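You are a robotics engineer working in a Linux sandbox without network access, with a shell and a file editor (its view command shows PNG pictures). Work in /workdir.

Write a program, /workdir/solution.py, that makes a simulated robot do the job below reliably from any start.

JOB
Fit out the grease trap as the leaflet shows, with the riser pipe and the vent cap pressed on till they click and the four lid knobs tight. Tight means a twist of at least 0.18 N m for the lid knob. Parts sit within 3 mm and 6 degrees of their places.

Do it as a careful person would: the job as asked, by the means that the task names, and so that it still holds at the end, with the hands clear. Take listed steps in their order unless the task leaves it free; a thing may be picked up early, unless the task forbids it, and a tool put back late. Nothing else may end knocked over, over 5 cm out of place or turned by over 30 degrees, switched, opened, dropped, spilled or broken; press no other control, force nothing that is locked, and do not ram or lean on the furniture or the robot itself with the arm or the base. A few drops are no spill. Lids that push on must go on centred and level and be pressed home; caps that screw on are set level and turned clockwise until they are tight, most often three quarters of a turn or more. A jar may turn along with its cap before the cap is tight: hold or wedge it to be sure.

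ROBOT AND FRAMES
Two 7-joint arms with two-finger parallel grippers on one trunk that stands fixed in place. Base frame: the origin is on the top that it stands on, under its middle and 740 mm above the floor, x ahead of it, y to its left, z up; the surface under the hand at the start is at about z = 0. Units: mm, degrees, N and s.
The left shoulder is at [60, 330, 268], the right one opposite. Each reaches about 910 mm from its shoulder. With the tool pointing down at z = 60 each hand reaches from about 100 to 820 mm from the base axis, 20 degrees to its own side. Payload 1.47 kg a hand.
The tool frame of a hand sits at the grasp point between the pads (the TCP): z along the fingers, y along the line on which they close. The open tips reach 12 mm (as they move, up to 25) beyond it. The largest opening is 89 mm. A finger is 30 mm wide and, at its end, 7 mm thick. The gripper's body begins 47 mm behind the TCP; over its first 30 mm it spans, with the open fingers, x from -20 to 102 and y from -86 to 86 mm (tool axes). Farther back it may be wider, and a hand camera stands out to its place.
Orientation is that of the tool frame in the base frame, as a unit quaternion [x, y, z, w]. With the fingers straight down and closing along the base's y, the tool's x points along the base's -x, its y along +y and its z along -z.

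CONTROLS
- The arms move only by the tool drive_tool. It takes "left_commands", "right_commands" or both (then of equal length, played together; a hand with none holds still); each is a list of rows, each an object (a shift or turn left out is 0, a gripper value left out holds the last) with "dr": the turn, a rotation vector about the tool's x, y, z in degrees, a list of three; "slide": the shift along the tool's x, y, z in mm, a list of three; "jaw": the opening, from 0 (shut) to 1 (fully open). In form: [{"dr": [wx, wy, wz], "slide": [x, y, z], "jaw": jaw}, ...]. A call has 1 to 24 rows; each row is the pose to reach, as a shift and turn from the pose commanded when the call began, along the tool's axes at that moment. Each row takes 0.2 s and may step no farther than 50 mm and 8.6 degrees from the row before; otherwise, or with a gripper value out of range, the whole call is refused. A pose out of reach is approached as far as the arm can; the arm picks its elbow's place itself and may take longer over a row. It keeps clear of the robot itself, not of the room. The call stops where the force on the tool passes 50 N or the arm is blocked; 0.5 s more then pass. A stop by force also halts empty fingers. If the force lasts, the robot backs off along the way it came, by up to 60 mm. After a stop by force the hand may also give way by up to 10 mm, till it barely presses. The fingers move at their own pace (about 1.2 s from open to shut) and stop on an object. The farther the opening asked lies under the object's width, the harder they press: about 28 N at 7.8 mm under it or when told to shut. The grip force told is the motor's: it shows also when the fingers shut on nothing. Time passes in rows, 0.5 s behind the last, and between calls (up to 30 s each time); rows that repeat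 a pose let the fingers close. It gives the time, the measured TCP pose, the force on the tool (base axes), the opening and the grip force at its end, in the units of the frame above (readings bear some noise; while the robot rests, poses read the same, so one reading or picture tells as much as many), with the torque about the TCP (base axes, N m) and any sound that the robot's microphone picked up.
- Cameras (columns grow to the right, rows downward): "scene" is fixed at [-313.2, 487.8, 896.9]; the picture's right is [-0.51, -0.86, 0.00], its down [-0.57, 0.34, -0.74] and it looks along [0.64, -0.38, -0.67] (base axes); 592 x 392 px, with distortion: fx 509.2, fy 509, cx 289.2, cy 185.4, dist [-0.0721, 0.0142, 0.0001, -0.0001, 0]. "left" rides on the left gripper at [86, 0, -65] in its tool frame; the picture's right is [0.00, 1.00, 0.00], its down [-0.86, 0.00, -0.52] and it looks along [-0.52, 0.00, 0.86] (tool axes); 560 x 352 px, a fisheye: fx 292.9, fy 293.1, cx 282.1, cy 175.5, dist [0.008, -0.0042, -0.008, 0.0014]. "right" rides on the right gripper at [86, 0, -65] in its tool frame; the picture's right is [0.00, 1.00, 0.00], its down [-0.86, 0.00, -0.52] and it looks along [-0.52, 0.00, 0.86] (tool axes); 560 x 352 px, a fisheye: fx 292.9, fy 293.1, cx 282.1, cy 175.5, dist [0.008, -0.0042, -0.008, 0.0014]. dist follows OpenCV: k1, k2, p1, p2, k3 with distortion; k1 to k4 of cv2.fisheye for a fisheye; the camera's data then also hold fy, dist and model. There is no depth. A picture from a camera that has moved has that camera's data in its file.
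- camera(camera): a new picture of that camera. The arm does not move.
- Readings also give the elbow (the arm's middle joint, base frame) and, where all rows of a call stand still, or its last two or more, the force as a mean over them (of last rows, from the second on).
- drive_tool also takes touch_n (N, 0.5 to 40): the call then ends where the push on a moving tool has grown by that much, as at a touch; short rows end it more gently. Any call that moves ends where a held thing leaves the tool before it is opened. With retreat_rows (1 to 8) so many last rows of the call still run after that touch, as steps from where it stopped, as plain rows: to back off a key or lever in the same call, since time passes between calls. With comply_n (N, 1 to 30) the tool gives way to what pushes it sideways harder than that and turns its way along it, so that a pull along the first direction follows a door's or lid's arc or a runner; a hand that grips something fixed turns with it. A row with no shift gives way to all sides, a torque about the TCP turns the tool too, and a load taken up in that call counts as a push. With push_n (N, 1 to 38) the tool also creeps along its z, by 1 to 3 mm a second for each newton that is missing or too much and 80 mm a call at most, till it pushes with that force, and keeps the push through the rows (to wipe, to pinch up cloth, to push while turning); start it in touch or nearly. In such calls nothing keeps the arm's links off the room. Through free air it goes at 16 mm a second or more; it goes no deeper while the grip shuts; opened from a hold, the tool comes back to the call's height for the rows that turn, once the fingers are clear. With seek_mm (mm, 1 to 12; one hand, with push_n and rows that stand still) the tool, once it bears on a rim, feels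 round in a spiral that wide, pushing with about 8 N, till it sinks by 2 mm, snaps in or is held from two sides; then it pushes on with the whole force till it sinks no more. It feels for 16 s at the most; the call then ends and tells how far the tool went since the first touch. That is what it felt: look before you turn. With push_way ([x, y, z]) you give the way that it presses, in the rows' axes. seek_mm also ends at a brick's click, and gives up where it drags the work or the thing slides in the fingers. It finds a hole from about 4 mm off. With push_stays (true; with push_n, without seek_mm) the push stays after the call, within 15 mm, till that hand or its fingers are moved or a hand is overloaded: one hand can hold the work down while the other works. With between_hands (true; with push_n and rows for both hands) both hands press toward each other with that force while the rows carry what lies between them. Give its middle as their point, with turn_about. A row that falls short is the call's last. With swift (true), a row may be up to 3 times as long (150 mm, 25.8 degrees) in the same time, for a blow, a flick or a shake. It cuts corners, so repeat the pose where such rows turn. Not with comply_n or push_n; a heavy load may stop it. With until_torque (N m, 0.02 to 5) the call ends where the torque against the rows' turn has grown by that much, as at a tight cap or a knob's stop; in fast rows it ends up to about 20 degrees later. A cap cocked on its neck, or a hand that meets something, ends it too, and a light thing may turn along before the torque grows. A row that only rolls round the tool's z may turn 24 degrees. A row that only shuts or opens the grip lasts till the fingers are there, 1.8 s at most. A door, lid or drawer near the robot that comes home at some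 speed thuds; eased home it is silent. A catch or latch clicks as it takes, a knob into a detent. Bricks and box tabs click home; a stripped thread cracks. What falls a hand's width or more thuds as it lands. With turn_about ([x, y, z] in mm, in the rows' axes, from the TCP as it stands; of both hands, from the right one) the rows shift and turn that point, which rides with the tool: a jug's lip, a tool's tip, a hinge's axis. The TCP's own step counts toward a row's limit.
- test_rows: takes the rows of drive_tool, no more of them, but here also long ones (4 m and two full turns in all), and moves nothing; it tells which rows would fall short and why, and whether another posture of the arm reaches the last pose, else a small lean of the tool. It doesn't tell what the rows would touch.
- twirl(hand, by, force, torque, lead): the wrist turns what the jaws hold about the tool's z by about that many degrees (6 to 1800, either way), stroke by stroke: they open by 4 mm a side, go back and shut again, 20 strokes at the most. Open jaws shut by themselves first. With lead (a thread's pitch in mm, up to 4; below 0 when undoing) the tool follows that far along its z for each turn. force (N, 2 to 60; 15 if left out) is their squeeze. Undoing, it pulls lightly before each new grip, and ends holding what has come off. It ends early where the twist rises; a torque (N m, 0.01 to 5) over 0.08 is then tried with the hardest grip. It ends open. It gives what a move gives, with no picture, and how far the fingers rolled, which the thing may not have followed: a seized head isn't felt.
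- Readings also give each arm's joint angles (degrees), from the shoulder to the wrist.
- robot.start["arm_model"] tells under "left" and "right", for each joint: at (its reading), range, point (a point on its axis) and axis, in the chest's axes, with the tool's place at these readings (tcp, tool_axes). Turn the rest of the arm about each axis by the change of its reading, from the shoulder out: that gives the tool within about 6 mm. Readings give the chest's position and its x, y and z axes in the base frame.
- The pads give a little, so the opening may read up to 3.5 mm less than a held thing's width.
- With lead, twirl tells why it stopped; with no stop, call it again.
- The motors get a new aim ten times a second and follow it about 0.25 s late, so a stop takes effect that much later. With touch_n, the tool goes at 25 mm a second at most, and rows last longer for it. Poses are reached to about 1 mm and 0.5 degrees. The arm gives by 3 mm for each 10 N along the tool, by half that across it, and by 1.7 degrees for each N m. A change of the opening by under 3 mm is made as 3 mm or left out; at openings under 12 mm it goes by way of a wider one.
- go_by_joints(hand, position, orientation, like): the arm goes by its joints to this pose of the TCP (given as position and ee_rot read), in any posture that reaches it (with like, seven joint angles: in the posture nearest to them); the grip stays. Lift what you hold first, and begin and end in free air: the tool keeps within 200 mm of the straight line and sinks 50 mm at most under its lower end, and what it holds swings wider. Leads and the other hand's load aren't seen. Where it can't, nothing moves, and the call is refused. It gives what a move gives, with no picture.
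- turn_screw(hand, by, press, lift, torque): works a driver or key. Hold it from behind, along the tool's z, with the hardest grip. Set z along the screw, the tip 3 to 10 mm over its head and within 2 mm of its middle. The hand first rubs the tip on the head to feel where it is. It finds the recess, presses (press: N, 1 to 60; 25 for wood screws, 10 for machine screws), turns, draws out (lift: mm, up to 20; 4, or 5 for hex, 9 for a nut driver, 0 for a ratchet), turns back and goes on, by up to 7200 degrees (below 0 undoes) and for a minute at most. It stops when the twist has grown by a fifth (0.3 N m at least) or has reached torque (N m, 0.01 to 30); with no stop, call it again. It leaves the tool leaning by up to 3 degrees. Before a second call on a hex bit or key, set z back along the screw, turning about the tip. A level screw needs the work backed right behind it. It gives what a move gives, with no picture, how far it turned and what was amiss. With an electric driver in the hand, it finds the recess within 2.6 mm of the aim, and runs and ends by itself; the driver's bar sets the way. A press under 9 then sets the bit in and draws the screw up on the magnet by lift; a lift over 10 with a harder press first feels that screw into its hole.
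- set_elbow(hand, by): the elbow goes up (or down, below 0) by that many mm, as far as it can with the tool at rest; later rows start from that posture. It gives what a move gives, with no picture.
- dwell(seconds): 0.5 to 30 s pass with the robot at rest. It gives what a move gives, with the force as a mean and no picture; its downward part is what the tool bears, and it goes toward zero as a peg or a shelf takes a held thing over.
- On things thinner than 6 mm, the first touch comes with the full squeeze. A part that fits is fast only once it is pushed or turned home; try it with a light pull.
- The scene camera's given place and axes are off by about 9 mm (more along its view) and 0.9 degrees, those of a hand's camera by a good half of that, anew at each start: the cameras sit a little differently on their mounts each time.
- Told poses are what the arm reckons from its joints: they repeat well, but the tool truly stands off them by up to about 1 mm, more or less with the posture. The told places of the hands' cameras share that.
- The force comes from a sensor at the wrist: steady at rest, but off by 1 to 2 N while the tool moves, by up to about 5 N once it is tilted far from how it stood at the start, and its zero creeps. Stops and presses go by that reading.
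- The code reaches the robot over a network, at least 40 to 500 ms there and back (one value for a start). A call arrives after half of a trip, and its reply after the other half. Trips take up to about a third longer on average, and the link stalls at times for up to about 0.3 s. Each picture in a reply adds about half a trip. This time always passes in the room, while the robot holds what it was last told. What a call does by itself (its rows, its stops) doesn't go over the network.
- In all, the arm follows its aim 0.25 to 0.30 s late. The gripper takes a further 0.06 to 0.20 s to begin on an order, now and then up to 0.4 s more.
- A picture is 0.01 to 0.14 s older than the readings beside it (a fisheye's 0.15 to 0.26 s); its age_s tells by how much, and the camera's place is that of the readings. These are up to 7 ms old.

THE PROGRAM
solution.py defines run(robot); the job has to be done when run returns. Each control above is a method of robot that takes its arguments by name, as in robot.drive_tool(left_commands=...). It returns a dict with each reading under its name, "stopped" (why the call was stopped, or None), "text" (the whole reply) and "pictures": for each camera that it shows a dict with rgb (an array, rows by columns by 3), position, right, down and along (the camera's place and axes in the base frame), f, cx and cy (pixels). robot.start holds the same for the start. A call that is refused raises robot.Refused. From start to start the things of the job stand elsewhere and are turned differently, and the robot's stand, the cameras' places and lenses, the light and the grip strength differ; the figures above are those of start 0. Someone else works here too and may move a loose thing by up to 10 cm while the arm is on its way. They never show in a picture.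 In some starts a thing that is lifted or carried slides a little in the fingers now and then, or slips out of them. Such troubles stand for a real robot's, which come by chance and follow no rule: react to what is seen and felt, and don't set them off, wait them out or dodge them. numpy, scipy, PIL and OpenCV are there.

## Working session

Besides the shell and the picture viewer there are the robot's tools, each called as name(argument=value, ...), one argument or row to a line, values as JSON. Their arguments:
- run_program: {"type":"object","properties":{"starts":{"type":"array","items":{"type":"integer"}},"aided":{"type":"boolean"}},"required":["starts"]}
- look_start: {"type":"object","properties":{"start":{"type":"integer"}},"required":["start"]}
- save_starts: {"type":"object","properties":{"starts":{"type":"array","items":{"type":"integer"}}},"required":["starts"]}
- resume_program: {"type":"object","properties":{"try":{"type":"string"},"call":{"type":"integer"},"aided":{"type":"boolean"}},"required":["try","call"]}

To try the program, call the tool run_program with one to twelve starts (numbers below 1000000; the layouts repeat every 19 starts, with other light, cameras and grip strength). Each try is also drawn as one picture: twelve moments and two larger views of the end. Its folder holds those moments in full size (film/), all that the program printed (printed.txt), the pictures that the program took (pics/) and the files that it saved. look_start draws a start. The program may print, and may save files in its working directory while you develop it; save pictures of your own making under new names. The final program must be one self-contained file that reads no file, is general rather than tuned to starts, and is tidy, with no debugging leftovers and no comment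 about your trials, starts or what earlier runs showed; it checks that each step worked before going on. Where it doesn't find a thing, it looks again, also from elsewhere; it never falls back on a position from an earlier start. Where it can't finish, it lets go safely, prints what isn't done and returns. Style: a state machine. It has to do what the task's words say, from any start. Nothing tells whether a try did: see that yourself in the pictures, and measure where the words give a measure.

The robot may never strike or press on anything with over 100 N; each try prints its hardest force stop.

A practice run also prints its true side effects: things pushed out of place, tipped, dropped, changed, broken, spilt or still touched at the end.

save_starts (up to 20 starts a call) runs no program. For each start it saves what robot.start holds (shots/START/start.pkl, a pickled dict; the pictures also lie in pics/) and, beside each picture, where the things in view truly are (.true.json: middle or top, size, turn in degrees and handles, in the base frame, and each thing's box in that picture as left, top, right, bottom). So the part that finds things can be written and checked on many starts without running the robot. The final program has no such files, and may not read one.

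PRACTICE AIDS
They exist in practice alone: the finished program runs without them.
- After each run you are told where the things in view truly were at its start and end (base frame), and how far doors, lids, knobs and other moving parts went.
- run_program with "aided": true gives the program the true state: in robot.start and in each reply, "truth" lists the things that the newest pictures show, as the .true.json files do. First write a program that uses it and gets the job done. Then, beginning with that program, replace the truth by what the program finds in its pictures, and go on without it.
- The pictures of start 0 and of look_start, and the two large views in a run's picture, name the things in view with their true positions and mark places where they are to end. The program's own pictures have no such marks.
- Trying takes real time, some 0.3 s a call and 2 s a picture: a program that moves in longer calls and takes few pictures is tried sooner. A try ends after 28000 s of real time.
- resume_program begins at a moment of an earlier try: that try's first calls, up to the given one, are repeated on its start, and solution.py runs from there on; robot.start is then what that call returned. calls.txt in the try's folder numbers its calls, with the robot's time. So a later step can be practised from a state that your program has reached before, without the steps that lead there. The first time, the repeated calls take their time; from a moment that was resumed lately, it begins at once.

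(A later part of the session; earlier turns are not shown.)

```bash
cd /workdir; cat src/j_plan.py src/k_move.py
```

```text
# ---------------------------------------------------------------------------
# Planning: grips, vantage points and routes that keep clear
# ---------------------------------------------------------------------------

CRUISE = (185.0, 160.0, 142.0)      # heights at which the hand's or its load's lowest point travels
LINK_RADIUS = 56.0
LEAST_GAP, ROUTE_GAP = 2.5, 22.0
MOST_STRAIN = 6.5
PICK_MARGINS, PLACE_MARGINS = (19, 9), (11, 7)      # how much wider than a part the fingers open, the best choice first
# The room that the robot keeps free around its own stand.
KEPT_FREE = [cylinder(radius, z, x, y) for y in (-330, 330) for radius, z, x in (
    (64, (30, 230), 60), (62, (90, 165), 68), (67, (33, 95), 76), (59, (24, 33), 76), (53, (15, 24), 76))]
KEPT_FREE += [cylinder(63, (0, 100)), box((-115, 90), 45, (65, 125))]


@lru_cache(maxsize=None)
def gripper_skin(opening, step):
    return skin(fingers(opening) + PALM, step)


def hand_skin(opening, step, load=None):
    """Points on the gripper and on its load, a pair of a model and its pose in the tool's frame."""
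    points = gripper_skin(round(opening), step)
    return points if load is None else np.vstack([points, apply(load[1], load[0].skin)])


def lowest(tool, points):
    return (points @ tool[2, :3]).min() + tool[2, 3]


def from_stand(point):
    return np.hypot(point[0] - 60, abs(point[1]) - 330)


def is_cramped(tool):
    return from_stand(tool[:3, 3]) < 130


def backed(tool):
    """Where the fingers come straight down to; askew or by a stand, they go on from there along their length."""
    return tool @ shift(z=-28 * (abs(tool[2, 1]) > 0.07 or is_cramped(tool)))


def forearm(joint_points):
    """Points along the arm from the elbow to the flange."""
    elbow, wrist, flange = (joint_points[..., k, :] for k in (3, 4, 6))
    return np.concatenate([np.linspace(elbow, wrist, 7), np.linspace(wrist, flange, 4)])


@dataclass
class Reach:
    """A tool pose near the work, with the pose straight above it at which the hand arrives."""
    tool: np.ndarray
    above: np.ndarray
    posture: np.ndarray
    opening: float
    cost: float


@dataclass
class Transfer:
    thing: Thing
    hand: "Hand"
    grip: Grip
    pick: Reach
    place: Reach
    seat: np.ndarray = None         # None where the part is only set down, to be taken anew
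    release: float = 0.0

    @property
    def goal(self):
        return self.place.tool @ inv(self.grip.tool)

    @property
    def cost(self):
        return self.grip.cost + self.pick.cost + self.place.cost + 0.5 * self.hand.parked


class Planner:
    def __init__(self, scene, hands):
        self.scene, self.hands = scene, hands
        self.refused = []           # pairs of a hand and a pose that it would not go to

    def obstacles(self, hand, without=(), idle_parked=True):
        other, = (other for other in self.hands if other is not hand)
        q = REST if idle_parked else other.joints
        tool, points, _ = (values[0] for values in other.arm.forward(q))
        links = [rod(points[a], points[b], LINK_RADIUS + 12) for a, b in ((0, 3), (3, 4))]
        links += [rod(points[4], apply(tool, (0, 0, 25)), 110), cylinder(LINK_RADIUS + 12, (170, 420), *points[0, :2])]
        return self.scene.obstacles(without) + KEPT_FREE + links

    def was_refused(self, hand, T):
        near = [other for who, other in self.refused if who is hand and np.linalg.norm(T[:3, 3] - other[:3, 3]) < 50]
        return len(near) > 2 or any(np.linalg.norm(rotvec(inv(T) @ other)) < 35 for other in near)

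    def posture(self, hand, q, poses, obstacles):
        """The posture in which the arm ends when it goes from q through the poses, and the strain on the way."""
        path = [q]
        for T in poses:
            (q,), (reached,) = hand.arm.solve(T, q)
            if not reached or not hand.arm.allowed(q):
                return None, np.inf
            path.append(q)
        links = forearm(hand.arm.forward(np.array(path))[1])
        if min(clearance(links, obstacles, 99), links[..., 2].min()) < LINK_RADIUS + 8:
            return None, np.inf
        return q, max(hand.arm.strain(step) for step in path)

    def gap(self, tool, openings, obstacles):
        """The gripper's least distance from the obstacles on its way straight down to tool."""
        points = apply(tool, np.vstack([hand_skin(opening, 8) for opening in openings]))
        is_tip = (points - tool[:3, 3]) @ tool[:3, 2] > -20
        tips, body = (min(part[:, 2].min(), clearance(part, self.scene.boards, 30)) for part in (points[is_tip], points[~is_tip]))
        gap = min(clearance(points, obstacles, 20), 3 * tips - 1.5, body - 4)
        if gap > 0:
            coarse = apply(tool, hand_skin(openings[0], 16))
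            back = (backed(tool) - tool)[:3, 3]
            ways = [back + z * UP for z in (0, 25, 55, 95, 140)]
            if back.any() and not is_cramped(tool):
                ways += [z * UP for z in (25, 55, 95, 140)]
            gap = clearance(np.array([coarse + way for way in ways]), obstacles, gap)
        return gap

    def best_reach(self, hand, tools, openings, obstacles, load=None):
        """The easiest of the tool poses to come straight down to, or None.

        openings lists the choices, the best first, as pairs of the opening on the way and the one that holds."""
        options = []
        for tool in tools:
            wrist = apply(tool, (0, 0, -246)) - hand.arm.shoulder
            if tool[2, 2] > 0.1 or np.linalg.norm(wrist) > 730:
                continue
            for rank, choice in enumerate(openings):
                gap = self.gap(tool, choice, obstacles)
                if gap > LEAST_GAP:
                    twisted = abs(wrap(bearing(tool) - heading(wrist)))
                    crowded = ramp(from_stand(apply(tool, NOMINAL_MOUNT[:3, 3])), 220, 140)
                    options.append((2 * rank + 14 / gap + 8 * abs(tool[2, 1]) + 3 * crowded, twisted / 200, tool, choice))
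                    break
        found = []
        for cost, twisted, tool, choice in sorted(options, key=lambda option: option[0] + option[1]):
            if len(found) > 5 or any(reach.cost < cost + twisted + 0.3 for reach in found):
                break
            foot = backed(tool) if is_cramped(tool) else tool
            bottom = lowest(foot, hand_skin(choice[1], 16, load))
            heights = [raised(foot, max(cruise - bottom, 45)) for cruise in CRUISE]
            for low in hand.arm.postures(tool)[:3]:
                for level, above in enumerate(heights):
                    posture, strain = self.posture(hand, low, [above], obstacles)
                    if strain < MOST_STRAIN and not self.was_refused(hand, above):
                        found.append(Reach(tool, above, posture, choice[0], cost + twisted + strain + level))
                        break
        return min(found, key=lambda reach: reach.cost, default=None)

    def hold(self, hand, thing, grip, poses, margins):
        """The best reach that holds the thing by grip at one of the poses, or None."""
        count = thing.part.symmetry
        tools = [levelled(thing, T) @ turn(z=360 * k / count) @ grip.tool for T in poses for k in range(count)]
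        tools = [tool for tool in tools if abs(tool[2, 1]) < 0.3 or count != ROUND]
        return self.best_reach(hand, tools, [(min(grip.width + margin, grip.room), grip.width) for margin in margins],
                               self.obstacles(hand, [thing]), (thing.model, inv(grip.tool)))

    def transfer(self, thing, start, goals, leans=(-180, 180), picks=None):
        """The easiest way for one hand to bring the thing from start to one of the goals, or None."""
        picks = {} if picks is None else picks
        best = None
        for grip in sorted(thing.part.grips, key=lambda grip: grip.cost):
            if best and best.cost < grip.cost + 2.5:
                break
            from_above = any(abs(wrap(tilt(goal) + sign * grip.lean)) <= 95 for goal in goals for sign in (-1, 1))
            if not from_above or not leans[0] <= grip.lean <= leans[1]:
                continue
            for hand in self.hands:
                if (hand, grip) not in picks:
                    picks[hand, grip] = self.hold(hand, thing, grip, [start], PICK_MARGINS)
                place = picks[hand, grip] and self.hold(hand, thing, grip, goals, PLACE_MARGINS)
                if place:
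                    option = Transfer(thing, hand, grip, picks[hand, grip], place)
                    best = option if best is None or option.cost < best.cost else best
        return best

    def to_seat(self, thing, plan_for):
        """The first transfer that plan_for gives for the thing's free seats, with the seat noted, or None."""
        tank, seats = self.scene.tank.pose, self.scene.free_seats(thing)
        for release in thing.part.releases:
            plan = plan_for([tank @ raised(seat, thing.part.slack / 2 + release) for seat in seats])
            if plan:
                seat = min(seats, key=lambda seat: np.linalg.norm((tank @ seat - plan.goal)[:3, 3]))
                return replace(plan, seat=seat, release=release)
        return None

    def onward(self, plan, to_seat):
        """The plan made anew for the load as it now sits in the fingers: to a seat, a free spot, or back."""
        hand, thing = plan.hand, plan.thing
        grip = replace(plan.grip, tool=inv(hand.load_pose))

        def plan_for(goals):
            place = self.hold(hand, thing, grip, goals, PLACE_MARGINS)
            return place and Transfer(thing, hand, grip, plan.pick, place)

        return (to_seat and self.to_seat(thing, plan_for)
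                or plan_for([pose(spot) @ rest for spot in self.scene.free_spots(thing, 6) for rest in thing.part.rests[0]])
                or plan_for([plan.pick.tool @ inv(plan.grip.tool)]))

    def direct(self, thing, start):
        picks = {}
        return self.to_seat(thing, lambda seats: self.transfer(thing, start, seats, thing.part.leans, picks))

    def aside(self, thing, away_from=None):
        """A transfer to a free spot from which the thing can go on, or None."""
        picks, rests = {}, thing.part.rests
        spots = [pose(spot) for spot in self.scene.free_spots(thing)
                 if away_from is None or np.linalg.norm(spot - away_from.centre) > thing.model.radius + 200]
        for attitudes in rests:
            plans = []
            for spot, attitude in itertools.product(spots, attitudes):
                goal = spot @ attitude
                plan = self.transfer(thing, thing.pose, [goal], picks=picks)
                if plan and (away_from or self.direct(thing, goal)
                             or attitudes is not rests[0] and self.transfer(thing, goal, [spot @ rests[0][0]])):
                    plans.append(plan)
                if len(plans) == 3:
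                    break
            if plans:
                return min(plans, key=lambda plan: plan.cost)
        return None

    def next_transfer(self, thing):
        return self.direct(thing, thing.pose) or self.aside(thing)

    def in_the_way(self, thing, plan_for):
        """A loose part that has to go before plan_for finds a plan for the thing, or None."""
        poses = {other: other.pose for other in sorted(self.scene.neighbours(thing), key=lambda other: other.name in SLOT_X)}
        try:
            for other in poses:
                other.pose = None
                if plan_for(thing):
                    return other
            return None
        finally:
            for other, T in poses.items():
                other.pose = T

    def way_out(self, hand):
        """The least shift that brings the load and the fingers out from under whatever overhangs them."""
        if is_cramped(hand.aim):
            return (backed(hand.aim) - hand.aim)[:3, 3]
        load, solids = apply(hand.aim @ hand.load_pose, hand.load.model.skin), self.scene.solids([hand.load])
        points = apply(hand.aim, hand.skin(12)) + 10 * UP
        for way in np.vstack([np.zeros(3)] + [ring(radius, 0, count=16)[:, :3] for radius in (20, 40, 70)]):
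            if not any(solid.hides(load + way + 30 * UP, load[0] + 1e5 * UP, 3 if way.any() else -1.5).any() for solid in solids):
                if not way.any() or clearance(np.array([points + way / 2, points + way]), solids) > 0:
                    return way
        return np.zeros(3)

    def nudge(self, thing):
        """A hand, a reach that sets its shut fingers on the thing, and a stroke that draws it into the open; or None."""
        small = self.scene.named("knob") + self.scene.named("cap")
        solids, middle = self.scene.obstacles([thing, *small]), thing.model.middle
        body, handle = apply(thing.pose, thing.model.skin), apply(thing.pose, thing.model.paint)
        least = min(clearance(body, solids + self.scene.boards), 0) - 1

        def room(way):
            above = np.array([handle + way + z * UP for z in (20, 60, 100)])
            gaps = [clearance(above, [solid], 150) for solid in solids + KEPT_FREE] + [self.scene.inland(handle + way).min()]
            return -np.sum(np.exp(-np.array(gaps) / 30))

        if thing.part.symmetry == ROUND and abs(thing.pose[2, 2]) < 0.3:
            along, across = unit(thing.pose[:3, 2] * (1, 1, 0)), unit(np.cross(UP, thing.pose[:3, 2]))
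            moves = [(slid * along, rolled * across) for slid in (0, -20, 20, -45, 45) for rolled in (0, -12, 12)]
            spots = [(0, 0, z * middle[2]) for z in (0, -0.6, 0.6)]
        else:
            moves = [(slid, np.zeros(3)) for length in (45, 22) for slid in ring(length, 0, count=16)[:, :3]]
            spots = [(0, y, z * middle[2]) for z in (0, -0.6, 0.6) for y in (0, -40, 40) if abs(y) < thing.model.radius]
        points = apply(thing.pose, middle + spots)
        points[:, 2] = body[:, 2].max() + 1
        moves = [(room(slid + rolled), slid, rolled) for slid, rolled in moves
                 if clearance(np.array([body + (slid + rolled) * share for share in (0.5, 1)]), solids + self.scene.boards) > least]
        for worth, slid, rolled in sorted(moves, key=lambda move: -move[0])[:6]:
            if worth < 0.95 * room(0) + 0.02:
                break
            # A part rolls half as far as the fingers go, and has to stay under the length of their tips.
            stances = ([(heading(rolled) + yaw, 0) for yaw in (0, -20, 20, -40, 40, 180, 160, 200, 140, 220)] if rolled.any()
                       else itertools.product(range(0, 360, 30), (0, -30, 30)))
            tools = [tool_pose(point, yaw, lean) @ shift(x=-13 * np.sign(lean), z=-tip_depth(0))
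                     for point, (yaw, lean) in itertools.product(points, stances)]
            for hand in self.hands:
                obstacles, stroke = self.obstacles(hand, [thing]), slid + 2 * rolled
                reach = self.best_reach(hand, tools, [(0, 0)], obstacles + moved(obstacles, pose(-stroke)))
                if reach:
                    return hand, reach, stroke
        return None

    def from_above(self, thing, point, openings):
        """A hand and a reach that bring the finger tips straight down on a point of a seated thing."""
        tip = apply(thing.pose, point) + tip_depth(openings[1]) * UP
        tools = [tool_pose(tip, bearing(self.scene.tank.pose) + yaw) for yaw in range(0, 360, 15)]
        options = [(hand, self.best_reach(hand, tools, [openings], self.obstacles(hand, [thing]))) for hand in self.hands]
        return min((option for option in options if option[1]), default=(None, None),
                   key=lambda option: option[1].cost + 1.5 * option[0].parked)

    def vantages(self, thing, hands, count, farther=0.0):
        """One of the hands, and poses for it with their postures, that show the thing well from several sides."""
        others, choices = self.scene.solids([thing]), []
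        for hand in hands:
            points, obstacles = hand.skin(16), self.obstacles(hand)
            options = []
            for yaw, pitch in itertools.product(range(0, 360, 30), (0, 18, -18)):
                tool = tool_pose((0, 0, 0), yaw, pitch)
                eye = tool @ hand.camera.mount
                way = eye[:3, :3] @ unit((0, -0.12, 1))
                needed = (CRUISE[-1] + 8 - lowest(tool, points) + eye[2, 3] - thing.centre[2]) / -way[2]
                tool[:3, 3] = thing.centre - way * (max(needed, 130 + 1.1 * thing.model.radius) + farther) - eye[:3, 3]
                if np.linalg.norm(apply(tool, (0, 0, -246)) - hand.arm.shoulder) < 720 and not self.was_refused(hand, tool):
                    view = View(hand.camera, None, tool, hand.opening)
                    worth = view_worth(thing.model, thing.pose, view, others)
                    options.append((worth * (1 if pitch == 0 else 0.8), tool, view.eye[:3, 3]))
            chosen = []
            for worth, tool, eye in sorted(options, key=lambda option: -option[0]):
                if worth == 0 or len(chosen) == count:
                    break
                if all(angle_between(eye - thing.centre, other[3] - thing.centre) > 33 for other in chosen):
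                    if clearance(apply(tool, points), obstacles, 30) > 25:
                        chosen += [(worth, tool, q, eye) for q in hand.arm.postures(tool)[:1]
                                   if self.posture(hand, q, [], obstacles)[1] < 2.5]
            choices.append((sum(option[0] for option in chosen) * (0.8 if hand.parked else 1), hand, chosen))
        _, hand, chosen = max(choices, key=lambda choice: choice[0])
        return hand, [option[1:3] for option in chosen]

    def routes(self, hand, goal):
        """Lists of postures that lead to the posture goal with the arm, the hand and its load clear."""
        obstacles = self.obstacles(hand, [hand.load], idle_parked=False)
        points, start = hand.skin(24), hand.joints

        def room(postures, solids):
            tools, joints, _ = hand.arm.forward(postures)
            least = clearance(forearm(joints), solids, LINK_RADIUS + 30) - LINK_RADIUS
            for tool in tools:
                least = clearance(apply(tool, points), solids, least)
            return least

        def level(postures):
            return min(lowest(tool, points) for tool in hand.arm.forward(postures)[0])

        def is_free(postures):
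            return bool(level(postures) > floor and room(postures, far) > ROUTE_GAP and room(postures, near) > tight)

        def is_clear(a, b):
            path = np.linspace(a, b, int(np.abs(b - a).max() / 3) + 2)
            return is_free(path[::5]) and is_free(path)

        # Only what the two ends already lie close to may be passed more closely.
        near, far = [], []
        for solid in obstacles:
            (near if room([start, goal], [solid]) < ROUTE_GAP + 4 else far).append(solid)
        tight = min(ROUTE_GAP, room([start, goal], near) - 4)
        floor = min(CRUISE[-1] - 8, level([start, goal]) - 4)
        if is_clear(start, goal):
            yield [goal]
        vias = hand.arm.waypoints(start, goal)
        height = hand.arm.forward(vias)[0][:, 2, 3] * bool(hand.load)
        onward, outward = [], []
        for via in vias[np.argsort(np.abs(vias - start).sum(axis=1) + np.abs(vias - goal).sum(axis=1) + height)]:
            if is_free([via]):
                reached, leads_on = is_clear(start, via), is_clear(via, goal)
                if reached and leads_on:
                    yield [via, goal]
                outward += [via] * reached
                onward += [via] * leads_on
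        back = [hand.trail[:count] for count in range(1, len(hand.trail) + 1)]
        beginnings = [[via] for via in outward[:20]] + [way for way in back if all(map(is_clear, [start, *way], way))]
        for beginning, via in itertools.product(beginnings, onward[:20]):
            if is_clear(beginning[-1], via):
                yield [*beginning, via, goal]


def levelled(thing, T):
    """A round thing's pose, rolled about its axis so that its y is level."""
    if thing.part.symmetry != ROUND or abs(T[2, 2]) > 0.999:
        return T
    y = unit(np.cross(UP, T[:3, 2]))
    return pose(T[:3, 3], np.column_stack([np.cross(y, T[:3, 2]), y, T[:3, 2]]))


class Mover:
    """Takes the hands through free air; only one is out at a time."""

    def __init__(self, planner):
        self.planner, self.hands = planner, planner.hands

    def go(self, hand, goal, posture):
        for other in self.hands:
            if other is not hand:
                self.park(other)
        hand.parked = False
        self.travel(hand, goal, posture)

    def park(self, hand):
        if not hand.parked:
            self.travel(hand, hand.arm.rest_pose, REST)
            hand.parked = True

    def travel(self, hand, goal, posture):
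        """Goes by the joints, and by another route where the robot refuses one."""
        hand.rise()
        for attempt in range(3):
            route = next(itertools.islice(self.planner.routes(hand, posture), attempt, None), None)
            if route and self.follow(hand, route, goal):
                return
        self.planner.refused.append((hand, goal))
        raise NoWay(f"there is no clear way for the {hand.name} hand")

    def follow(self, hand, route, goal):
        legs = [q for a, b in zip([hand.joints, *route], route) for q in hand.arm.legs(a, b)]
        for q in legs:
            try:
                hand.swing(goal if q is legs[-1] else hand.arm.forward(q)[0][0], q)
            except hand.robot.Refused:
                trace('refused', hand, (hand.joints.round(), np.round(q)))
                return False
            if "force" in hand.stopped or "blocked" in hand.stopped:
                self.planner.refused.append((hand, goal))
                hand.arrival = raised(hand.tool, 60)
                raise Bump(f"the {hand.name} hand ran into something: {hand.stopped}")
            if hand.stopped:
                raise Setback(f"the {hand.name} hand was stopped on its way: {hand.stopped}")
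        return True
```

```bash
cd /workdir; cat src/l_eyes.py
```

```text
# ---------------------------------------------------------------------------
# Looking
# ---------------------------------------------------------------------------

# Poses of the left hand (x, y, z, yaw, pitch) that show its half of the table; the right one mirrors them.
SURVEYS = (
    [(300, 120, 380, 90, 0), (450, 0, 380, 180, 0), (470, 340, 380, 180, 0), (420, 680, 380, 200, 0),
     (280, 560, 380, 90, -15), (300, 480, 380, 270, -5), (330, 100, 380, 270, -15), (300, 200, 360, 35, -20)],
    [(260, -30, 320, 180, 0), (400, 60, 340, 300, -15), (520, 260, 340, 240, -15), (520, 520, 320, 150, -15),
     (330, 720, 320, 160, -10), (160, 680, 320, 260, 0), (360, 330, 320, 140, 0), (260, 140, 320, 140, 0)],
)
LEAST_SUPPORT, AMPLE_SUPPORT = 0.3, 0.5
FARTHER = 110.0                     # mm; how much farther off a hand looks for a thing that may be elsewhere
ROUND_PARTS = ("riser", "knob", "cap")


def colour_match(thing, T, views, others):
    """How much of what the views would show of the thing at T has its colour."""
    points, shares = apply(T, thing.model.paint), []
    for view in views:
        seen = points[view.sees(points, others)]
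        if len(seen):
            shares.append(sample(view.share(thing.colour), view.project(seen)[None])[0])
    return float(np.concatenate(shares).mean()) if shares else 0.0


def distance(thing, a, b):
    """How far the thing's farthest point lies apart in two poses, its symmetry aside."""
    if thing.name in ROUND_PARTS:
        ends = [(0, 0, 0), 2 * thing.model.middle]
        return float(np.linalg.norm(apply(a, ends) - apply(b, ends), axis=1).max())
    count = PARTS[thing.name].symmetry if thing.name in PARTS else 1
    return float(min(np.linalg.norm(apply(a @ turn(z=360 * k / count), thing.model.skin) - apply(b, thing.model.skin), axis=1).max()
                     for k in range(count)))


class Eyes:
    def __init__(self, mover):
        self.mover, self.planner, self.hands = mover, mover.planner, mover.hands
        self.scene = self.planner.scene
        self.surveys = 0

    @property
    def free_hands(self):
        return [hand for hand in self.hands if not hand.load]

    def survey(self):
        """Pictures of the whole table, from other places than the last time."""
        views = []
        for hand in sorted(self.free_hands, key=lambda hand: hand.parked):
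            for x, y, z, yaw, pitch in SURVEYS[self.surveys % len(SURVEYS)]:
                tool = tool_pose((x, y * hand.arm.side, z), yaw * hand.arm.side, pitch)
                try:
                    for posture in hand.arm.postures(tool)[:1]:
                        self.mover.go(hand, tool, posture)
                        hand.open_to(FULL_OPENING)
                        views.append(hand.look())
                except NoWay as why:
                    print(f"A view was left out: {why}")
        self.surveys += 1
        return views

    def settle(self, thing, guesses, views):
        """The best fit that one of the guesses leads to, and its support; it rests as guessed unless the views object."""
        others = self.scene.solids([thing])
        views = best_views(thing.model, guesses[0], views, others, 6)
        if not views:
            return guesses[0], 0.0
        fits = match(thing.model, guesses, views, others, PLANAR)
        if thing.name in PARTS:
            loose = match(thing.model, [T for T, _ in fits[:2]], views, others, FREE)[0]
            if loose[1] > fits[0][1] + 0.1:
                return loose
        return fits[0]

    def candidates(self, thing, views, masks, region, count):
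        """Poses that the thing may have in the views, as (worth, support, pose), the likeliest first."""
        found = []
        for sign in SIGNS[thing.name]:
            for score, place in spot(sign, views, masks, BOARD_TOP / 2 * (thing.name in PARTS), region, count):
                ground = self.scene.ground(place[:3, 3]) * (thing.name in PARTS)
                place = raised(place, ground - place[2, 3])
                T, support = self.settle(thing, [place @ attitude for attitude in sign.attitudes], views)
                found.append((score * support, support, T))
        return sorted(found, key=lambda candidate: -candidate[0])

    def tumbled(self, thing, views, region):
        """The like for a thing that may lean or lie any way; it is found by its colour in space."""
        others, found = self.scene.solids([thing]), []
        for cloud in colour_clouds(thing.colour, views, others, region, 2) if thing.colour in VIVID else ():
            guesses = tumbled_poses(thing.model, cloud, views, others)
            for T, support in match(thing.model, guesses, views, others, TUMBLING)[:1]:
                found.append((0.6 * support * colour_match(thing, T, views, others), support - 0.08, T))
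        return found

    def in_trap(self, thing, views):
        """The like for a small, dull thing that has fallen into the tank or onto its lid; it is found by its edges."""
        tank, model, others = self.scene.tank, thing.model, self.scene.solids([thing])
        ground = tank.pose @ shift(z=FLOOR if tank.name == "tank" else RIM + LID_THICKNESS)
        length, radius = 2 * model.middle[2], model.barrels[0].half[0]
        shifts = plane_grid(0, 4, (-132, 133), (-92, 93)).reshape(-1, 3) @ ground[:3, :3].T
        shifts = shifts[np.min([solid.distance(ground[:3, 3] + shifts + 16 * UP) for solid in others], axis=0) > 10]
        poses = sweep(model, [ground @ T for T in round_attitudes(length, radius, 36)], shifts, views, others)
        fits = match(model, poses + [T @ on_side(length, length / 2, 180) for T in poses], views, others, PLANAR)
        shown = [sum(len(model.outline(T, view, others)) for view in views) / len(model.edges) for T, _ in fits]
        return [(0.5 * support * ramp(seen, 0, 1.5), support - 0.15, T) for (T, support), seen in zip(fits, shown)]

    def take_stock(self):
        """Surveys the table, calibrates the cameras and notes where everything seems to be."""
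        views = self.survey()
        for hand in self.hands:
            own = [view for view in views if view.camera is hand.camera]
            if len(own) < 4:
                raise Setback(f"the {hand.name} camera has too few views")
            calibrate(hand.camera, own)
        self.scene.map_table(views)
        masks = [view.clear_pixels(STAND) for view in views]
        for name, count in STOCK.items():
            things = self.scene.named(name)
            found = self.candidates(things[0], views, masks, self.scene.table, 2 * count)
            for thing, (worth, support, T) in zip(things, found):
                trace('stock', thing, (round(worth, 2), round(support, 2)), T=T)
                if worth > 0.1:
                    self.note(thing, T, best_views(thing.model, T, views, self.scene.solids(), 6))
                    masks = [mask * view.clear_pixels(thing.solids) for mask, view in zip(masks, views)]
        self.scene.racks = [box(10, 54, (0, 25)).moved(thing.pose) for thing in self.scene.things
                            if thing.name in SLOT_X and thing.pose is not None]

    def look_at(self, thing, count=2, farther=0.0):
        views = []
        for _ in range(4):
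            hand, vantages = self.planner.vantages(thing, self.free_hands, count - len(views), farther)
            try:
                for tool, posture in vantages:
                    self.mover.go(hand, tool, posture)
                    if farther:
                        hand.open_to(FULL_OPENING)
                    views.append(hand.look())
                break
            except NoWay as why:
                print(f"A view was left out: {why}")
        return views

    def inspect(self, thing):
        """Looks closely where the thing is thought to be, and around; tells whether it was found."""
        farther = FARTHER * thing.lost
        for _ in range(3):
            views = self.look_at(thing, 2 + bool(farther), farther)
            T = self.find_in(thing, views, 150 + farther) if views else None
            if T is None:
                if farther:
                    return False
                farther = FARTHER
                continue
            before = thing.centre
            self.note(thing, T, views)
            if farther:
                self.review(self.scene.neighbours(thing), views)
            if np.linalg.norm(thing.centre - before) < 35 and not farther:
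                break
            farther = 0.0
        return True

    def review(self, things, views):
        """Notes where things now lie that the views show to have been disturbed."""
        for thing in things:
            if self.refit(thing, views, 2 * SLIGHTLY) is None:
                T = self.find_in(thing, views, 130)
                if T is not None:
                    self.note(thing, T, views)

    def find_in(self, thing, views, radius):
        """The thing's pose in the views, within radius of where it is thought to be, or None."""
        others = self.scene.solids([thing])
        masks = [view.clear_pixels(others) for view in views]
        near = np.linalg.norm(plane_grid(0, CELL)[..., :2] - thing.centre[:2], axis=-1) < radius
        found = self.candidates(thing, views, masks, self.scene.table & near, 2)
        guesses = [thing.pose]
        if thing.lost and thing.name in PARTS and self.scene.tank.pose is not None:
            guesses += [self.scene.tank.pose @ raised(seat, height) for seat in self.scene.free_seats(thing)
                        for height in (0, thing.part.slack)]
        for guess in guesses:
            T, support = self.settle(thing, [guess], views)
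            found.append((0.6 * support * colour_match(thing, T, views, others), support, T))
        if thing.lost and thing.name in ("riser", "knob") and self.scene.tank.pose is not None:
            found += self.in_trap(thing, views)
        if thing.lost or max(support for _, support, _ in found) < AMPLE_SUPPORT:
            found += self.tumbled(thing, views, self.scene.table & near)
        trace('inspect', thing, [(round(w, 2), round(s, 2)) for w, s, _ in found], T=max(found, key=lambda candidate: candidate[0])[2])
        found = [(support, T) for worth, support, T in found if worth > 0.15 and support > LEAST_SUPPORT]
        return max(found, key=lambda fit: fit[0])[1] if found else None

    def search(self, thing):
        """Looks over the whole table for the thing, and closely at each likely place."""
        for _ in SURVEYS:
            views = self.survey()
            others = self.scene.solids([thing])
            masks = [view.clear_pixels(others) for view in views]
            places = [T for worth, _, T in self.candidates(thing, views, masks, self.scene.table, 4)[:4] if worth > 0.06]
            if thing.colour in VIVID:
                clouds = colour_clouds(thing.colour, views, others, self.scene.table, 2)
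                places[1:1] = [pose(cloud.mean(axis=0) - thing.model.middle) for cloud in clouds]
            for T in places:
                thing.pose, thing.certainty, thing.lost = T, 0.0, True
                if self.inspect(thing):
                    return True
        thing.pose = None
        return False

    def note(self, thing, T, views):
        """Takes a fitted pose into the scene; the views also tell which way round the thing lies."""
        if thing.name == "riser" or thing.model.marks:
            others = self.scene.solids([thing])
            if thing.name == "riser":
                axis, reversal, evidence = 2, END_FOR_END, socket_evidence(T, views, others)
            else:
                axis, reversal, evidence = 0, HALF_TURN, mark_evidence(thing.model, T, views, others)
            agreement = 0.0 if thing.pose is None else T[:3, axis] @ thing.pose[:3, axis]
            certainty = min(thing.certainty, 4) * np.sign(agreement) * (abs(agreement) > 0.8) + evidence
            T, thing.certainty = T @ reversal if certainty < 0 else T, abs(certainty)
            trace('way', thing, (round(evidence, 1), round(thing.certainty, 1)), T=T)
        self.scene.put(thing, T)
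        thing.lost = False

    def refit(self, thing, views, freedom):
        """The thing's pose refined in the views, or None where they don't show it there."""
        others = self.scene.solids([thing])
        T, support = fit_pose(thing.model, thing.pose, views, freedom, (8, 5, 3, 2, 2), others)
        colour = colour_match(thing, T, views, others)
        trace('refit', thing, (round(support, 2), round(colour, 2), round(distance(thing, T, thing.pose), 1)), T=T)
        return T if support > LEAST_SUPPORT and support * colour > 0.17 else None

    def refit_tank(self, views):
        """Refines the tank's pose, if the views take in enough of it."""
        tank = self.scene.tank
        if sum(len(tank.model.outline(tank.pose, view, self.scene.solids([tank]))) for view in views) < 30:
            return
        T = self.refit(tank, views, SLIGHTLY)
        if T is None:
            raise TankMoved("the tank is no longer where it was")
        self.scene.put(tank, T)

    def refit_load(self, hand, view):
        """Measures how the load sits in the fingers, where it may have slid down or swung."""
        bare = View(view.camera, view.rgb, view.tool, view.opening)
        spin = 0 if hand.load.name in ROUND_PARTS else 1
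        pads = view.tool @ shift(z=12)

        def best(guesses, freedom):
            return max((fit_pose(hand.load.model, T, [bare], freedom, (7, 4, 2.5, 2), axes=view.tool[:3, :3]) for T in guesses),
                       key=lambda fit: fit[1])

        slid = best([raised(view.tool @ hand.load_pose, -drop) for drop in (0, 4, 8, 12, 16)], (1.5, 1, 5, 0, 0, spin))
        swung = best([pads @ turn(y=angle) @ inv(pads) @ slid[0] for angle in (0, -4, 4, -9, 9, -16, 16)], (5, 1, 5, spin, 5, spin))
        T, support = swung if swung[1] > slid[1] + 0.09 else slid
        trace('load', hand.load, [(round(s, 2), (np.r_[(inv(view.tool) @ P @ pose(hand.load.model.middle))[:3, 3] - (hand.load_pose @ pose(hand.load.model.middle))[:3, 3], rotvec(inv(view.tool) @ P @ inv(hand.load_pose))]).round(1).tolist()) for P, s in (slid, swung)], T=T)
        if support > LEAST_SUPPORT:
            hand.load_pose = inv(view.tool) @ T
```

```bash
cd /workdir; cat src/m_job.py; wc -l solution.py
```

```text
# ---------------------------------------------------------------------------
# The job, as a state machine
# ---------------------------------------------------------------------------

ORDER = ("riser", "inlet baffle", "outlet baffle", "basket", "lid", "knob", "cap")
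TOUCH = 4.0                         # N
SNUG, FIRM = 0.3, 0.42              # N m; well over the twist asked for, since the wrist's reading is jumpy
MOST_SETBACKS, MOST_PLANS = 10, 16  # for one part


class State(Enum):
    SURVEY = auto()
    CHOOSE = auto()
    LOCATE = auto()
    PLAN = auto()
    DRAG = auto()
    PICK = auto()
    SET_DOWN = auto()
    INSERT = auto()
    PRESS = auto()
    SCREW = auto()
    VERIFY = auto()
    RECOVER = auto()
    FINISH = auto()
    END = auto()


class Job:
    """Each state is a method of the same name that gives the next state."""

    def __init__(self, robot):
        self.robot = robot
        self.scene = Scene()
        self.hands = [Hand(robot, name) for name in HANDS]
        self.planner = Planner(self.scene, self.hands)
        self.mover = Mover(self.planner)
        self.eyes = Eyes(self.mover)
        self.state = State.SURVEY
        self.thing = None           # the part at work
        self.transfer = self.nudge = None
        self.setbacks = self.plans = 0
        self.doubts = 0             # how often it was seen to sit wrong since it was put in
        self.tank_moved = False
        self.clicks = 0             # how many had been heard when it was picked up

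    @property
    def clicked(self):
        return sum(hand.clicks for hand in self.hands) > self.clicks

    def run(self):
        while self.state is not State.END:
            trace('state', self)
            try:
                self.state = getattr(self, self.state.name.lower())()
            except (Setback, self.robot.Refused) as why:
                print(f"Setback in {self.state.name}: {why}")
                self.setbacks += 4 if isinstance(why, Bump) else 1
                self.tank_moved |= isinstance(why, TankMoved)
                self.state = State.RECOVER if self.setbacks <= MOST_SETBACKS else State.FINISH

    def survey(self):
        self.eyes.take_stock()
        for thing in self.scene.things:
            if thing.pose is None and thing.name != "knob":
                self.eyes.search(thing)
        return State.CHOOSE

    def choose(self):
        self.setbacks = self.plans = 0
        self.planner.refused.clear()
        to_do = [thing for name in ORDER for thing in self.scene.named(name) if not thing.done]
        if not to_do:
            return State.FINISH
        self.thing = min((thing for thing in to_do if thing.name == to_do[0].name), key=lambda thing: thing.pose is None)
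        return State.LOCATE

    def locate(self):
        thing, tank = self.thing, self.scene.tank
        if thing.name == "lid" or tank.pose is None:
            self.find(tank)
        self.find(thing)
        if thing.name == "riser":
            seat, = thing.part.seats
            off = thing.centre - apply(tank.pose @ seat, thing.model.middle)
            if np.linalg.norm(off[:2]) < 5 and abs(off[2]) < thing.part.slack + 3:
                thing.seat = seat
                return State.PRESS
        return State.PLAN

    def find(self, thing):
        if not (thing.pose is not None and self.eyes.inspect(thing)) and not self.eyes.search(thing):
            self.setbacks += 2
            raise Setback(f"the {thing.name} is nowhere to be seen")

    def plan(self):
        self.plans += 1
        if self.plans > MOST_PLANS:
            return State.FINISH
        thing, planner = self.thing, self.planner
        self.transfer = planner.next_transfer(thing) or self.make_room(planner.next_transfer)
        if self.transfer is None and (tilt(thing.pose) > 10 or thing.centre[2] > RIM):
            self.nudge = planner.nudge(thing)
            if self.nudge:
                return State.DRAG
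            self.transfer = self.make_room(planner.nudge)
        if self.transfer is None:
            planner.refused.clear()
            raise Setback(f"no hand can take the {thing.name} as it lies")
        trace('plan', self.transfer)
        return State.PICK

    def make_room(self, plan_for):
        """A transfer that takes a loose part out of the way of the one at work, or None."""
        other = self.planner.in_the_way(self.thing, plan_for)
        if other is None:
            return None
        if not self.eyes.inspect(other):
            other.pose = None
            raise Setback(f"the {other.name} is no longer where it was")
        return self.planner.aside(other, away_from=self.thing)

    def drag(self):
        """Draws a fallen part out of a corner in which no grip can be had."""
        thing, (hand, reach, way) = self.thing, self.nudge
        trace('drag', hand, (reach.tool[:3, 3], round(180 - tilt(reach.tool)), way))
        self.mover.go(hand, reach.above, reach.posture)
        hand.open_to(0)
        self.lower(hand, raised(reach.tool, 15))
        hand.move(raised(reach.tool, -40), 5, touch_n=TOUCH)
        if hand.stopped:
            hand.push_down(8, 3)
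            hand.push_down(8, 15, way)
        trace('dragged', hand, (hand.tool[:3, 3], hand.force, hand.stopped))
        thing.pose, thing.lost = pose(way) @ thing.pose, True
        self.withdraw(hand)
        return State.LOCATE

    def pick(self):
        thing, hand, grip, reach = self.transfer.thing, self.transfer.hand, self.transfer.grip, self.transfer.pick
        self.planner.refused.append((hand, reach.above))
        self.mover.go(hand, reach.above, reach.posture)
        hand.open_to(reach.opening)
        top = apply(thing.pose, thing.model.skin)[:, 2].max()
        hover = max(15, top + 18 - apply(backed(reach.tool), (0, 0, tip_depth(reach.opening)))[2])
        self.lower(hand, raised(backed(reach.tool), hover))
        view = hand.look()
        stands = tilt(thing.pose) < 5 and thing.name in ROUND_PARTS
        T = self.eyes.refit(thing, [view], SLIDE if stands else 3 * SLIGHTLY)
        if T is None:
            raise Setback(f"the {thing.name} is no longer where it was")
        tool = T @ inv(thing.pose) @ reach.tool
        self.eyes.note(thing, T, [view])
        if distance(thing, thing.pose, reach.tool @ inv(grip.tool)) > 7:
            raise Setback(f"the {thing.name} lies otherwise than planned for")
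        hand.move(raised(backed(tool), hover))
        for goal in (backed(tool), tool):
            if not hand.is_at(goal) and not hand.move(goal, 10, touch_n=TOUCH) and not hand.is_at(goal):
                self.withdraw(hand)
                raise Setback(f"the hand met something above the {thing.name}")
        hand.open_to(0)
        trace('gripped', hand, hand.opening)
        if abs(hand.opening - grip.width) > 4.5:
            hand.open_to(reach.opening)
            self.withdraw(hand)
            raise Setback(f"the fingers did not get the {thing.name} properly")
        hand.load, hand.load_pose = thing, inv(grip.tool)
        thing.seat, self.clicks = None, sum(hand.clicks for hand in self.hands)
        way = self.planner.way_out(hand)
        steps = [3 * UP, way, 27 * UP] if is_cramped(tool) else [10 * UP, way, 20 * UP] if way.any() else [30 * UP]
        if not all(hand.move(pose(step) @ hand.aim, 8, touch_n=18) for step in steps):
            self.check_load(hand)
            hand.move(tool, 10, touch_n=TOUCH)
            self.let_go(hand, reach.opening)
            raise Setback(f"the {thing.name} does not come up freely")
        self.planner.refused.pop()
        self.lift(hand)
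        return State.SET_DOWN if self.transfer.seat is None else State.INSERT

    def lift(self, hand):
        try:
            hand.rise()
        finally:
            self.check_load(hand)

    def lower(self, hand, goal):
        """Goes down to a pose in free air, ready to stop at a touch."""
        if not hand.move(goal, 20, touch_n=TOUCH + 2):
            self.check_load(hand)
            raise Setback(f"the {hand.name} hand was stopped on its way down: {hand.stopped}")

    def check_load(self, hand):
        """Notes the loss of a thing that has slipped out of the fingers."""
        if hand.load and hand.opening < self.transfer.grip.width - 6:
            thing, below = hand.load, hand.tool @ hand.load_pose
            thing.pose, thing.certainty, thing.lost = raised(below, -below[2, 3]), 0.0, True
            hand.load = None
            raise Setback(f"the {thing.name} slipped out of the fingers")

    def look_at_load(self, hand):
        view = hand.look()
        self.check_load(hand)
        self.eyes.refit_load(hand, view)
        return View(view.camera, view.rgb, view.tool, view.opening, hand.load_solids)

    def let_go(self, hand, opening):
        hand.load.pose, hand.load = hand.tool @ hand.load_pose, None
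        hand.open_to(opening)
        self.withdraw(hand)

    @staticmethod
    def withdraw(hand):
        if not hand.is_at(backed(hand.aim)):
            hand.move(backed(hand.aim), 10)
        hand.move(raised(hand.aim, 30), 10)
        hand.rise()

    def set_down(self):
        hand, reach = self.transfer.hand, self.transfer.place
        self.mover.go(hand, reach.above, reach.posture)
        self.look_at_load(hand)
        tool = self.transfer.goal @ inv(hand.load_pose)
        self.lower(hand, raised(tool, 25))
        hand.move(raised(tool, -5), 2, touch_n=2.5)
        self.check_load(hand)
        trace('set down', hand, (hand.tool[2, 3] - tool[2, 3]).round(1))
        self.let_go(hand, reach.opening + 4)
        return State.LOCATE

    def insert(self):
        thing, hand, reach = self.thing, self.transfer.hand, self.transfer.place
        tank, slack, entry = self.scene.tank, thing.part.slack, thing.part.entry - self.transfer.release
        seat = raised(self.transfer.seat, self.transfer.release)
        seat = seat @ turn(z=bearing(inv(tank.pose @ seat) @ self.transfer.goal))

        def aim():
            """The tool's pose with the load in its seat, as a fresh look gives it."""
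            view = self.look_at_load(hand)
            if thing.name != "lid":
                self.eyes.refit_tank([view])
            return tank.pose @ seat @ inv(hand.load_pose)

        def short():
            return hand.tool[2, 3] - tool[2, 3]

        def feel_down():
            hand.move(raised(tool, -3), 5, touch_n=TOUCH)
            self.check_load(hand)
            trace('inserted', hand, (short().round(1), hand.force))

        self.mover.go(hand, reach.above, reach.posture)
        tool = aim()
        hand.move(raised(tool, max(short(), entry + 12)))
        self.lower(hand, raised(tool, entry + 12))
        tool = aim()
        hand.move(raised(tool, entry + 5), 5, touch_n=TOUCH)
        feel_down()
        if short() > slack:
            tool = aim()
        if short() > max(slack, entry - 4):
            hand.move(raised(hand.aim, 5), 5)
            hand.move(raised(tool, entry + 4), 5, touch_n=TOUCH)
            feel_down()
        if short() > max(slack, entry - 4):
            hand.push_down(8, 3, seek_mm=4)
            trace('sought', hand, (short().round(1), hand.force))
        for _ in range(2):
            if slack < short() < entry - 2:
                hand.push_down(10, 15, comply_n=3)
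                trace('eased', hand, (short().round(1), hand.force))
        self.check_load(hand)
        if short() > slack:
            thing.certainty = 0.0
            raise Setback(f"the {thing.name} did not go in")
        if thing.name == "riser":
            hand.push_down(12)
            trace('pushed', hand, short().round(1))
        thing.seat, self.doubts = self.transfer.seat, 0
        self.let_go(hand, reach.opening)
        return self.after_seating()

    def after_seating(self):
        return {"riser": State.PRESS, "cap": State.PRESS, "knob": State.SCREW}.get(self.thing.name, State.VERIFY)

    def come_down_on(self, thing, height, openings):
        """Brings a hand to hover over a seated part; gives the hand and the pose with the tips at that height on it."""
        tank = self.scene.tank
        thing.pose = tank.pose @ thing.seat
        hand, reach = self.planner.from_above(thing, (0, 0, height), openings)
        if hand is None:
            raise Setback(f"no hand can get at the {thing.name} from above")
        self.mover.go(hand, reach.above, reach.posture)
        hand.open_to(openings[0])
        self.lower(hand, raised(reach.tool, 2 * thing.model.middle[2] - height + thing.part.slack + 14))
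        view = hand.look()
        self.eyes.refit_tank([view])
        seated = thing.pose
        fits = []
        for rise in np.arange(0, thing.part.slack + 1, 4):
            thing.pose = raised(seated, rise)
            fits.append(self.eyes.refit(thing, [view], (2, 2, 5, 0, 0, 0)))
        thing.pose = seated
        if all(T is None or np.linalg.norm(T[:2, 3] - seated[:2, 3]) > 5 for T in fits):
            thing.seat = None
            raise Setback(f"the {thing.name} is not in its place")
        tool = pose(apply(seated, (0, 0, height + tip_depth(openings[1]))), reach.tool[:3, :3])
        hand.move(raised(tool, hand.aim[2, 3] - tool[2, 3]))
        return hand, tool

    def press(self):
        thing = self.thing
        opening = 25 if thing.name == "riser" else 0
        hand, tool = self.come_down_on(thing, 2 * thing.model.middle[2], (opening, opening))
        hand.move(raised(tool, -4), 5, touch_n=TOUCH)
        trace('press touch', hand, (hand.tool[2, 3] - tool[2, 3]).round(1))
        for force in (14, 24, 32, 38, 42, 46):
            if force <= 38:
                hand.push_down(force, 6)
            else:
                hand.drive([{"slide": [0, 0, 1.2]}] * 4)
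            trace('press', hand, (force, (hand.tool[2, 3] - tool[2, 3]).round(1), self.clicked, hand.force, hand.opening))
            if self.clicked or hand.stopped:
                break
        hand.move(raised(hand.tool, 25), 5)
        hand.rise()
        if not self.clicked:
            raise Setback(f"the {thing.name} did not click")
        return State.VERIFY

    def screw(self):
        thing = self.thing
        hand, tool = self.come_down_on(thing, 7, (44, 27))
        for _ in range(6):
            self.lower(hand, raised(hand.aim, tool[2, 3] + 3 - hand.aim[2, 3]))
            tight = hand.twirl(by=1800, force=20, torque=SNUG, lead=1.0)
            if hand.stopped:
                break
        trace('twirl', hand, (tight, (hand.tool[2, 3] - tool[2, 3]).round(1), hand.joints[6]))
        if tight:
            holds = [hand.twirl(by=45, force=20, torque=FIRM) for _ in range(2)]
            trace('twirl', hand, holds)
            tight = holds[-1] or hand.twirl(by=30, force=20, torque=SNUG)
        trace('twist', hand)
        hand.open_to(44)
        self.withdraw(hand)
        if not tight:
            self.planner.refused.append((hand, hand.arrival))
            raise Setback("the knob is not tight")
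        return State.VERIFY

    def verify(self):
        thing, tank = self.thing, self.scene.tank
        self.scene.put(tank, tank.pose)
        views = self.eyes.look_at(thing, 2 + bool(self.doubts))
        if thing.name != "lid":
            self.eyes.refit_tank(views)
        T = self.eyes.refit(thing, views, FREE)
        if T is None or not self.sits_right(T, views):
            self.doubts += 1
            if self.doubts > 1 and thing.name not in ROUND_PARTS:
                thing.seat, thing.certainty = None, 0.0
            raise Setback(f"the {thing.name} is not seen to sit right")
        thing.done = True
        if thing.name == "lid":
            self.scene.close_tank()
        return State.CHOOSE

    def sits_right(self, T, views):
        model = self.thing.model
        off = apply(T, model.middle) - self.thing.centre
        trace('verify', self.thing, (off, round(tilt(T), 1), round(mark_evidence(model, T, views, ()), 1)))
        return np.linalg.norm(off[:2]) < 5 and abs(off[2]) < 2.8 and tilt(T) < 7 and mark_evidence(model, T, views, ()) > -1

    def recover(self):
        for hand in self.hands:
            self.lift(hand)
        if self.thing is None:
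            return State.SURVEY
        if self.tank_moved:
            self.find(self.scene.tank)
            self.tank_moved = False
        if any(hand.load for hand in self.hands):
            to_seat = self.transfer.thing is self.thing and self.setbacks % 3 != 0
            self.transfer = self.planner.onward(self.transfer, to_seat) or self.transfer
            trace('plan', self.transfer)
            return State.SET_DOWN if self.transfer.seat is None else State.INSERT
        return State.LOCATE if self.thing.seat is None else self.after_seating()

    def finish(self):
        for hand, step in itertools.product(self.hands, (self.put_aside, self.put_straight_down, self.mover.park)):
            try:
                step(hand)
            except (Setback, self.robot.Refused) as why:
                print(f"Setback in {self.state.name}: {why}")
        undone = [thing.name for name in ORDER for thing in self.scene.named(name) if not thing.done]
        print("Not done: " + ", ".join(undone) if undone else "The grease trap is fitted out.")
        return State.END

    def put_aside(self, hand):
        plan = hand.load and self.planner.onward(self.transfer, to_seat=False)
        if plan:
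            self.transfer = plan
            self.set_down()

    def put_straight_down(self, hand):
        if hand.load:
            hand.move(raised(hand.aim, -lowest(hand.aim, hand.skin(16))), 15, touch_n=TOUCH)
            self.let_go(hand, hand.opening + 12)
2598 solution.py
```

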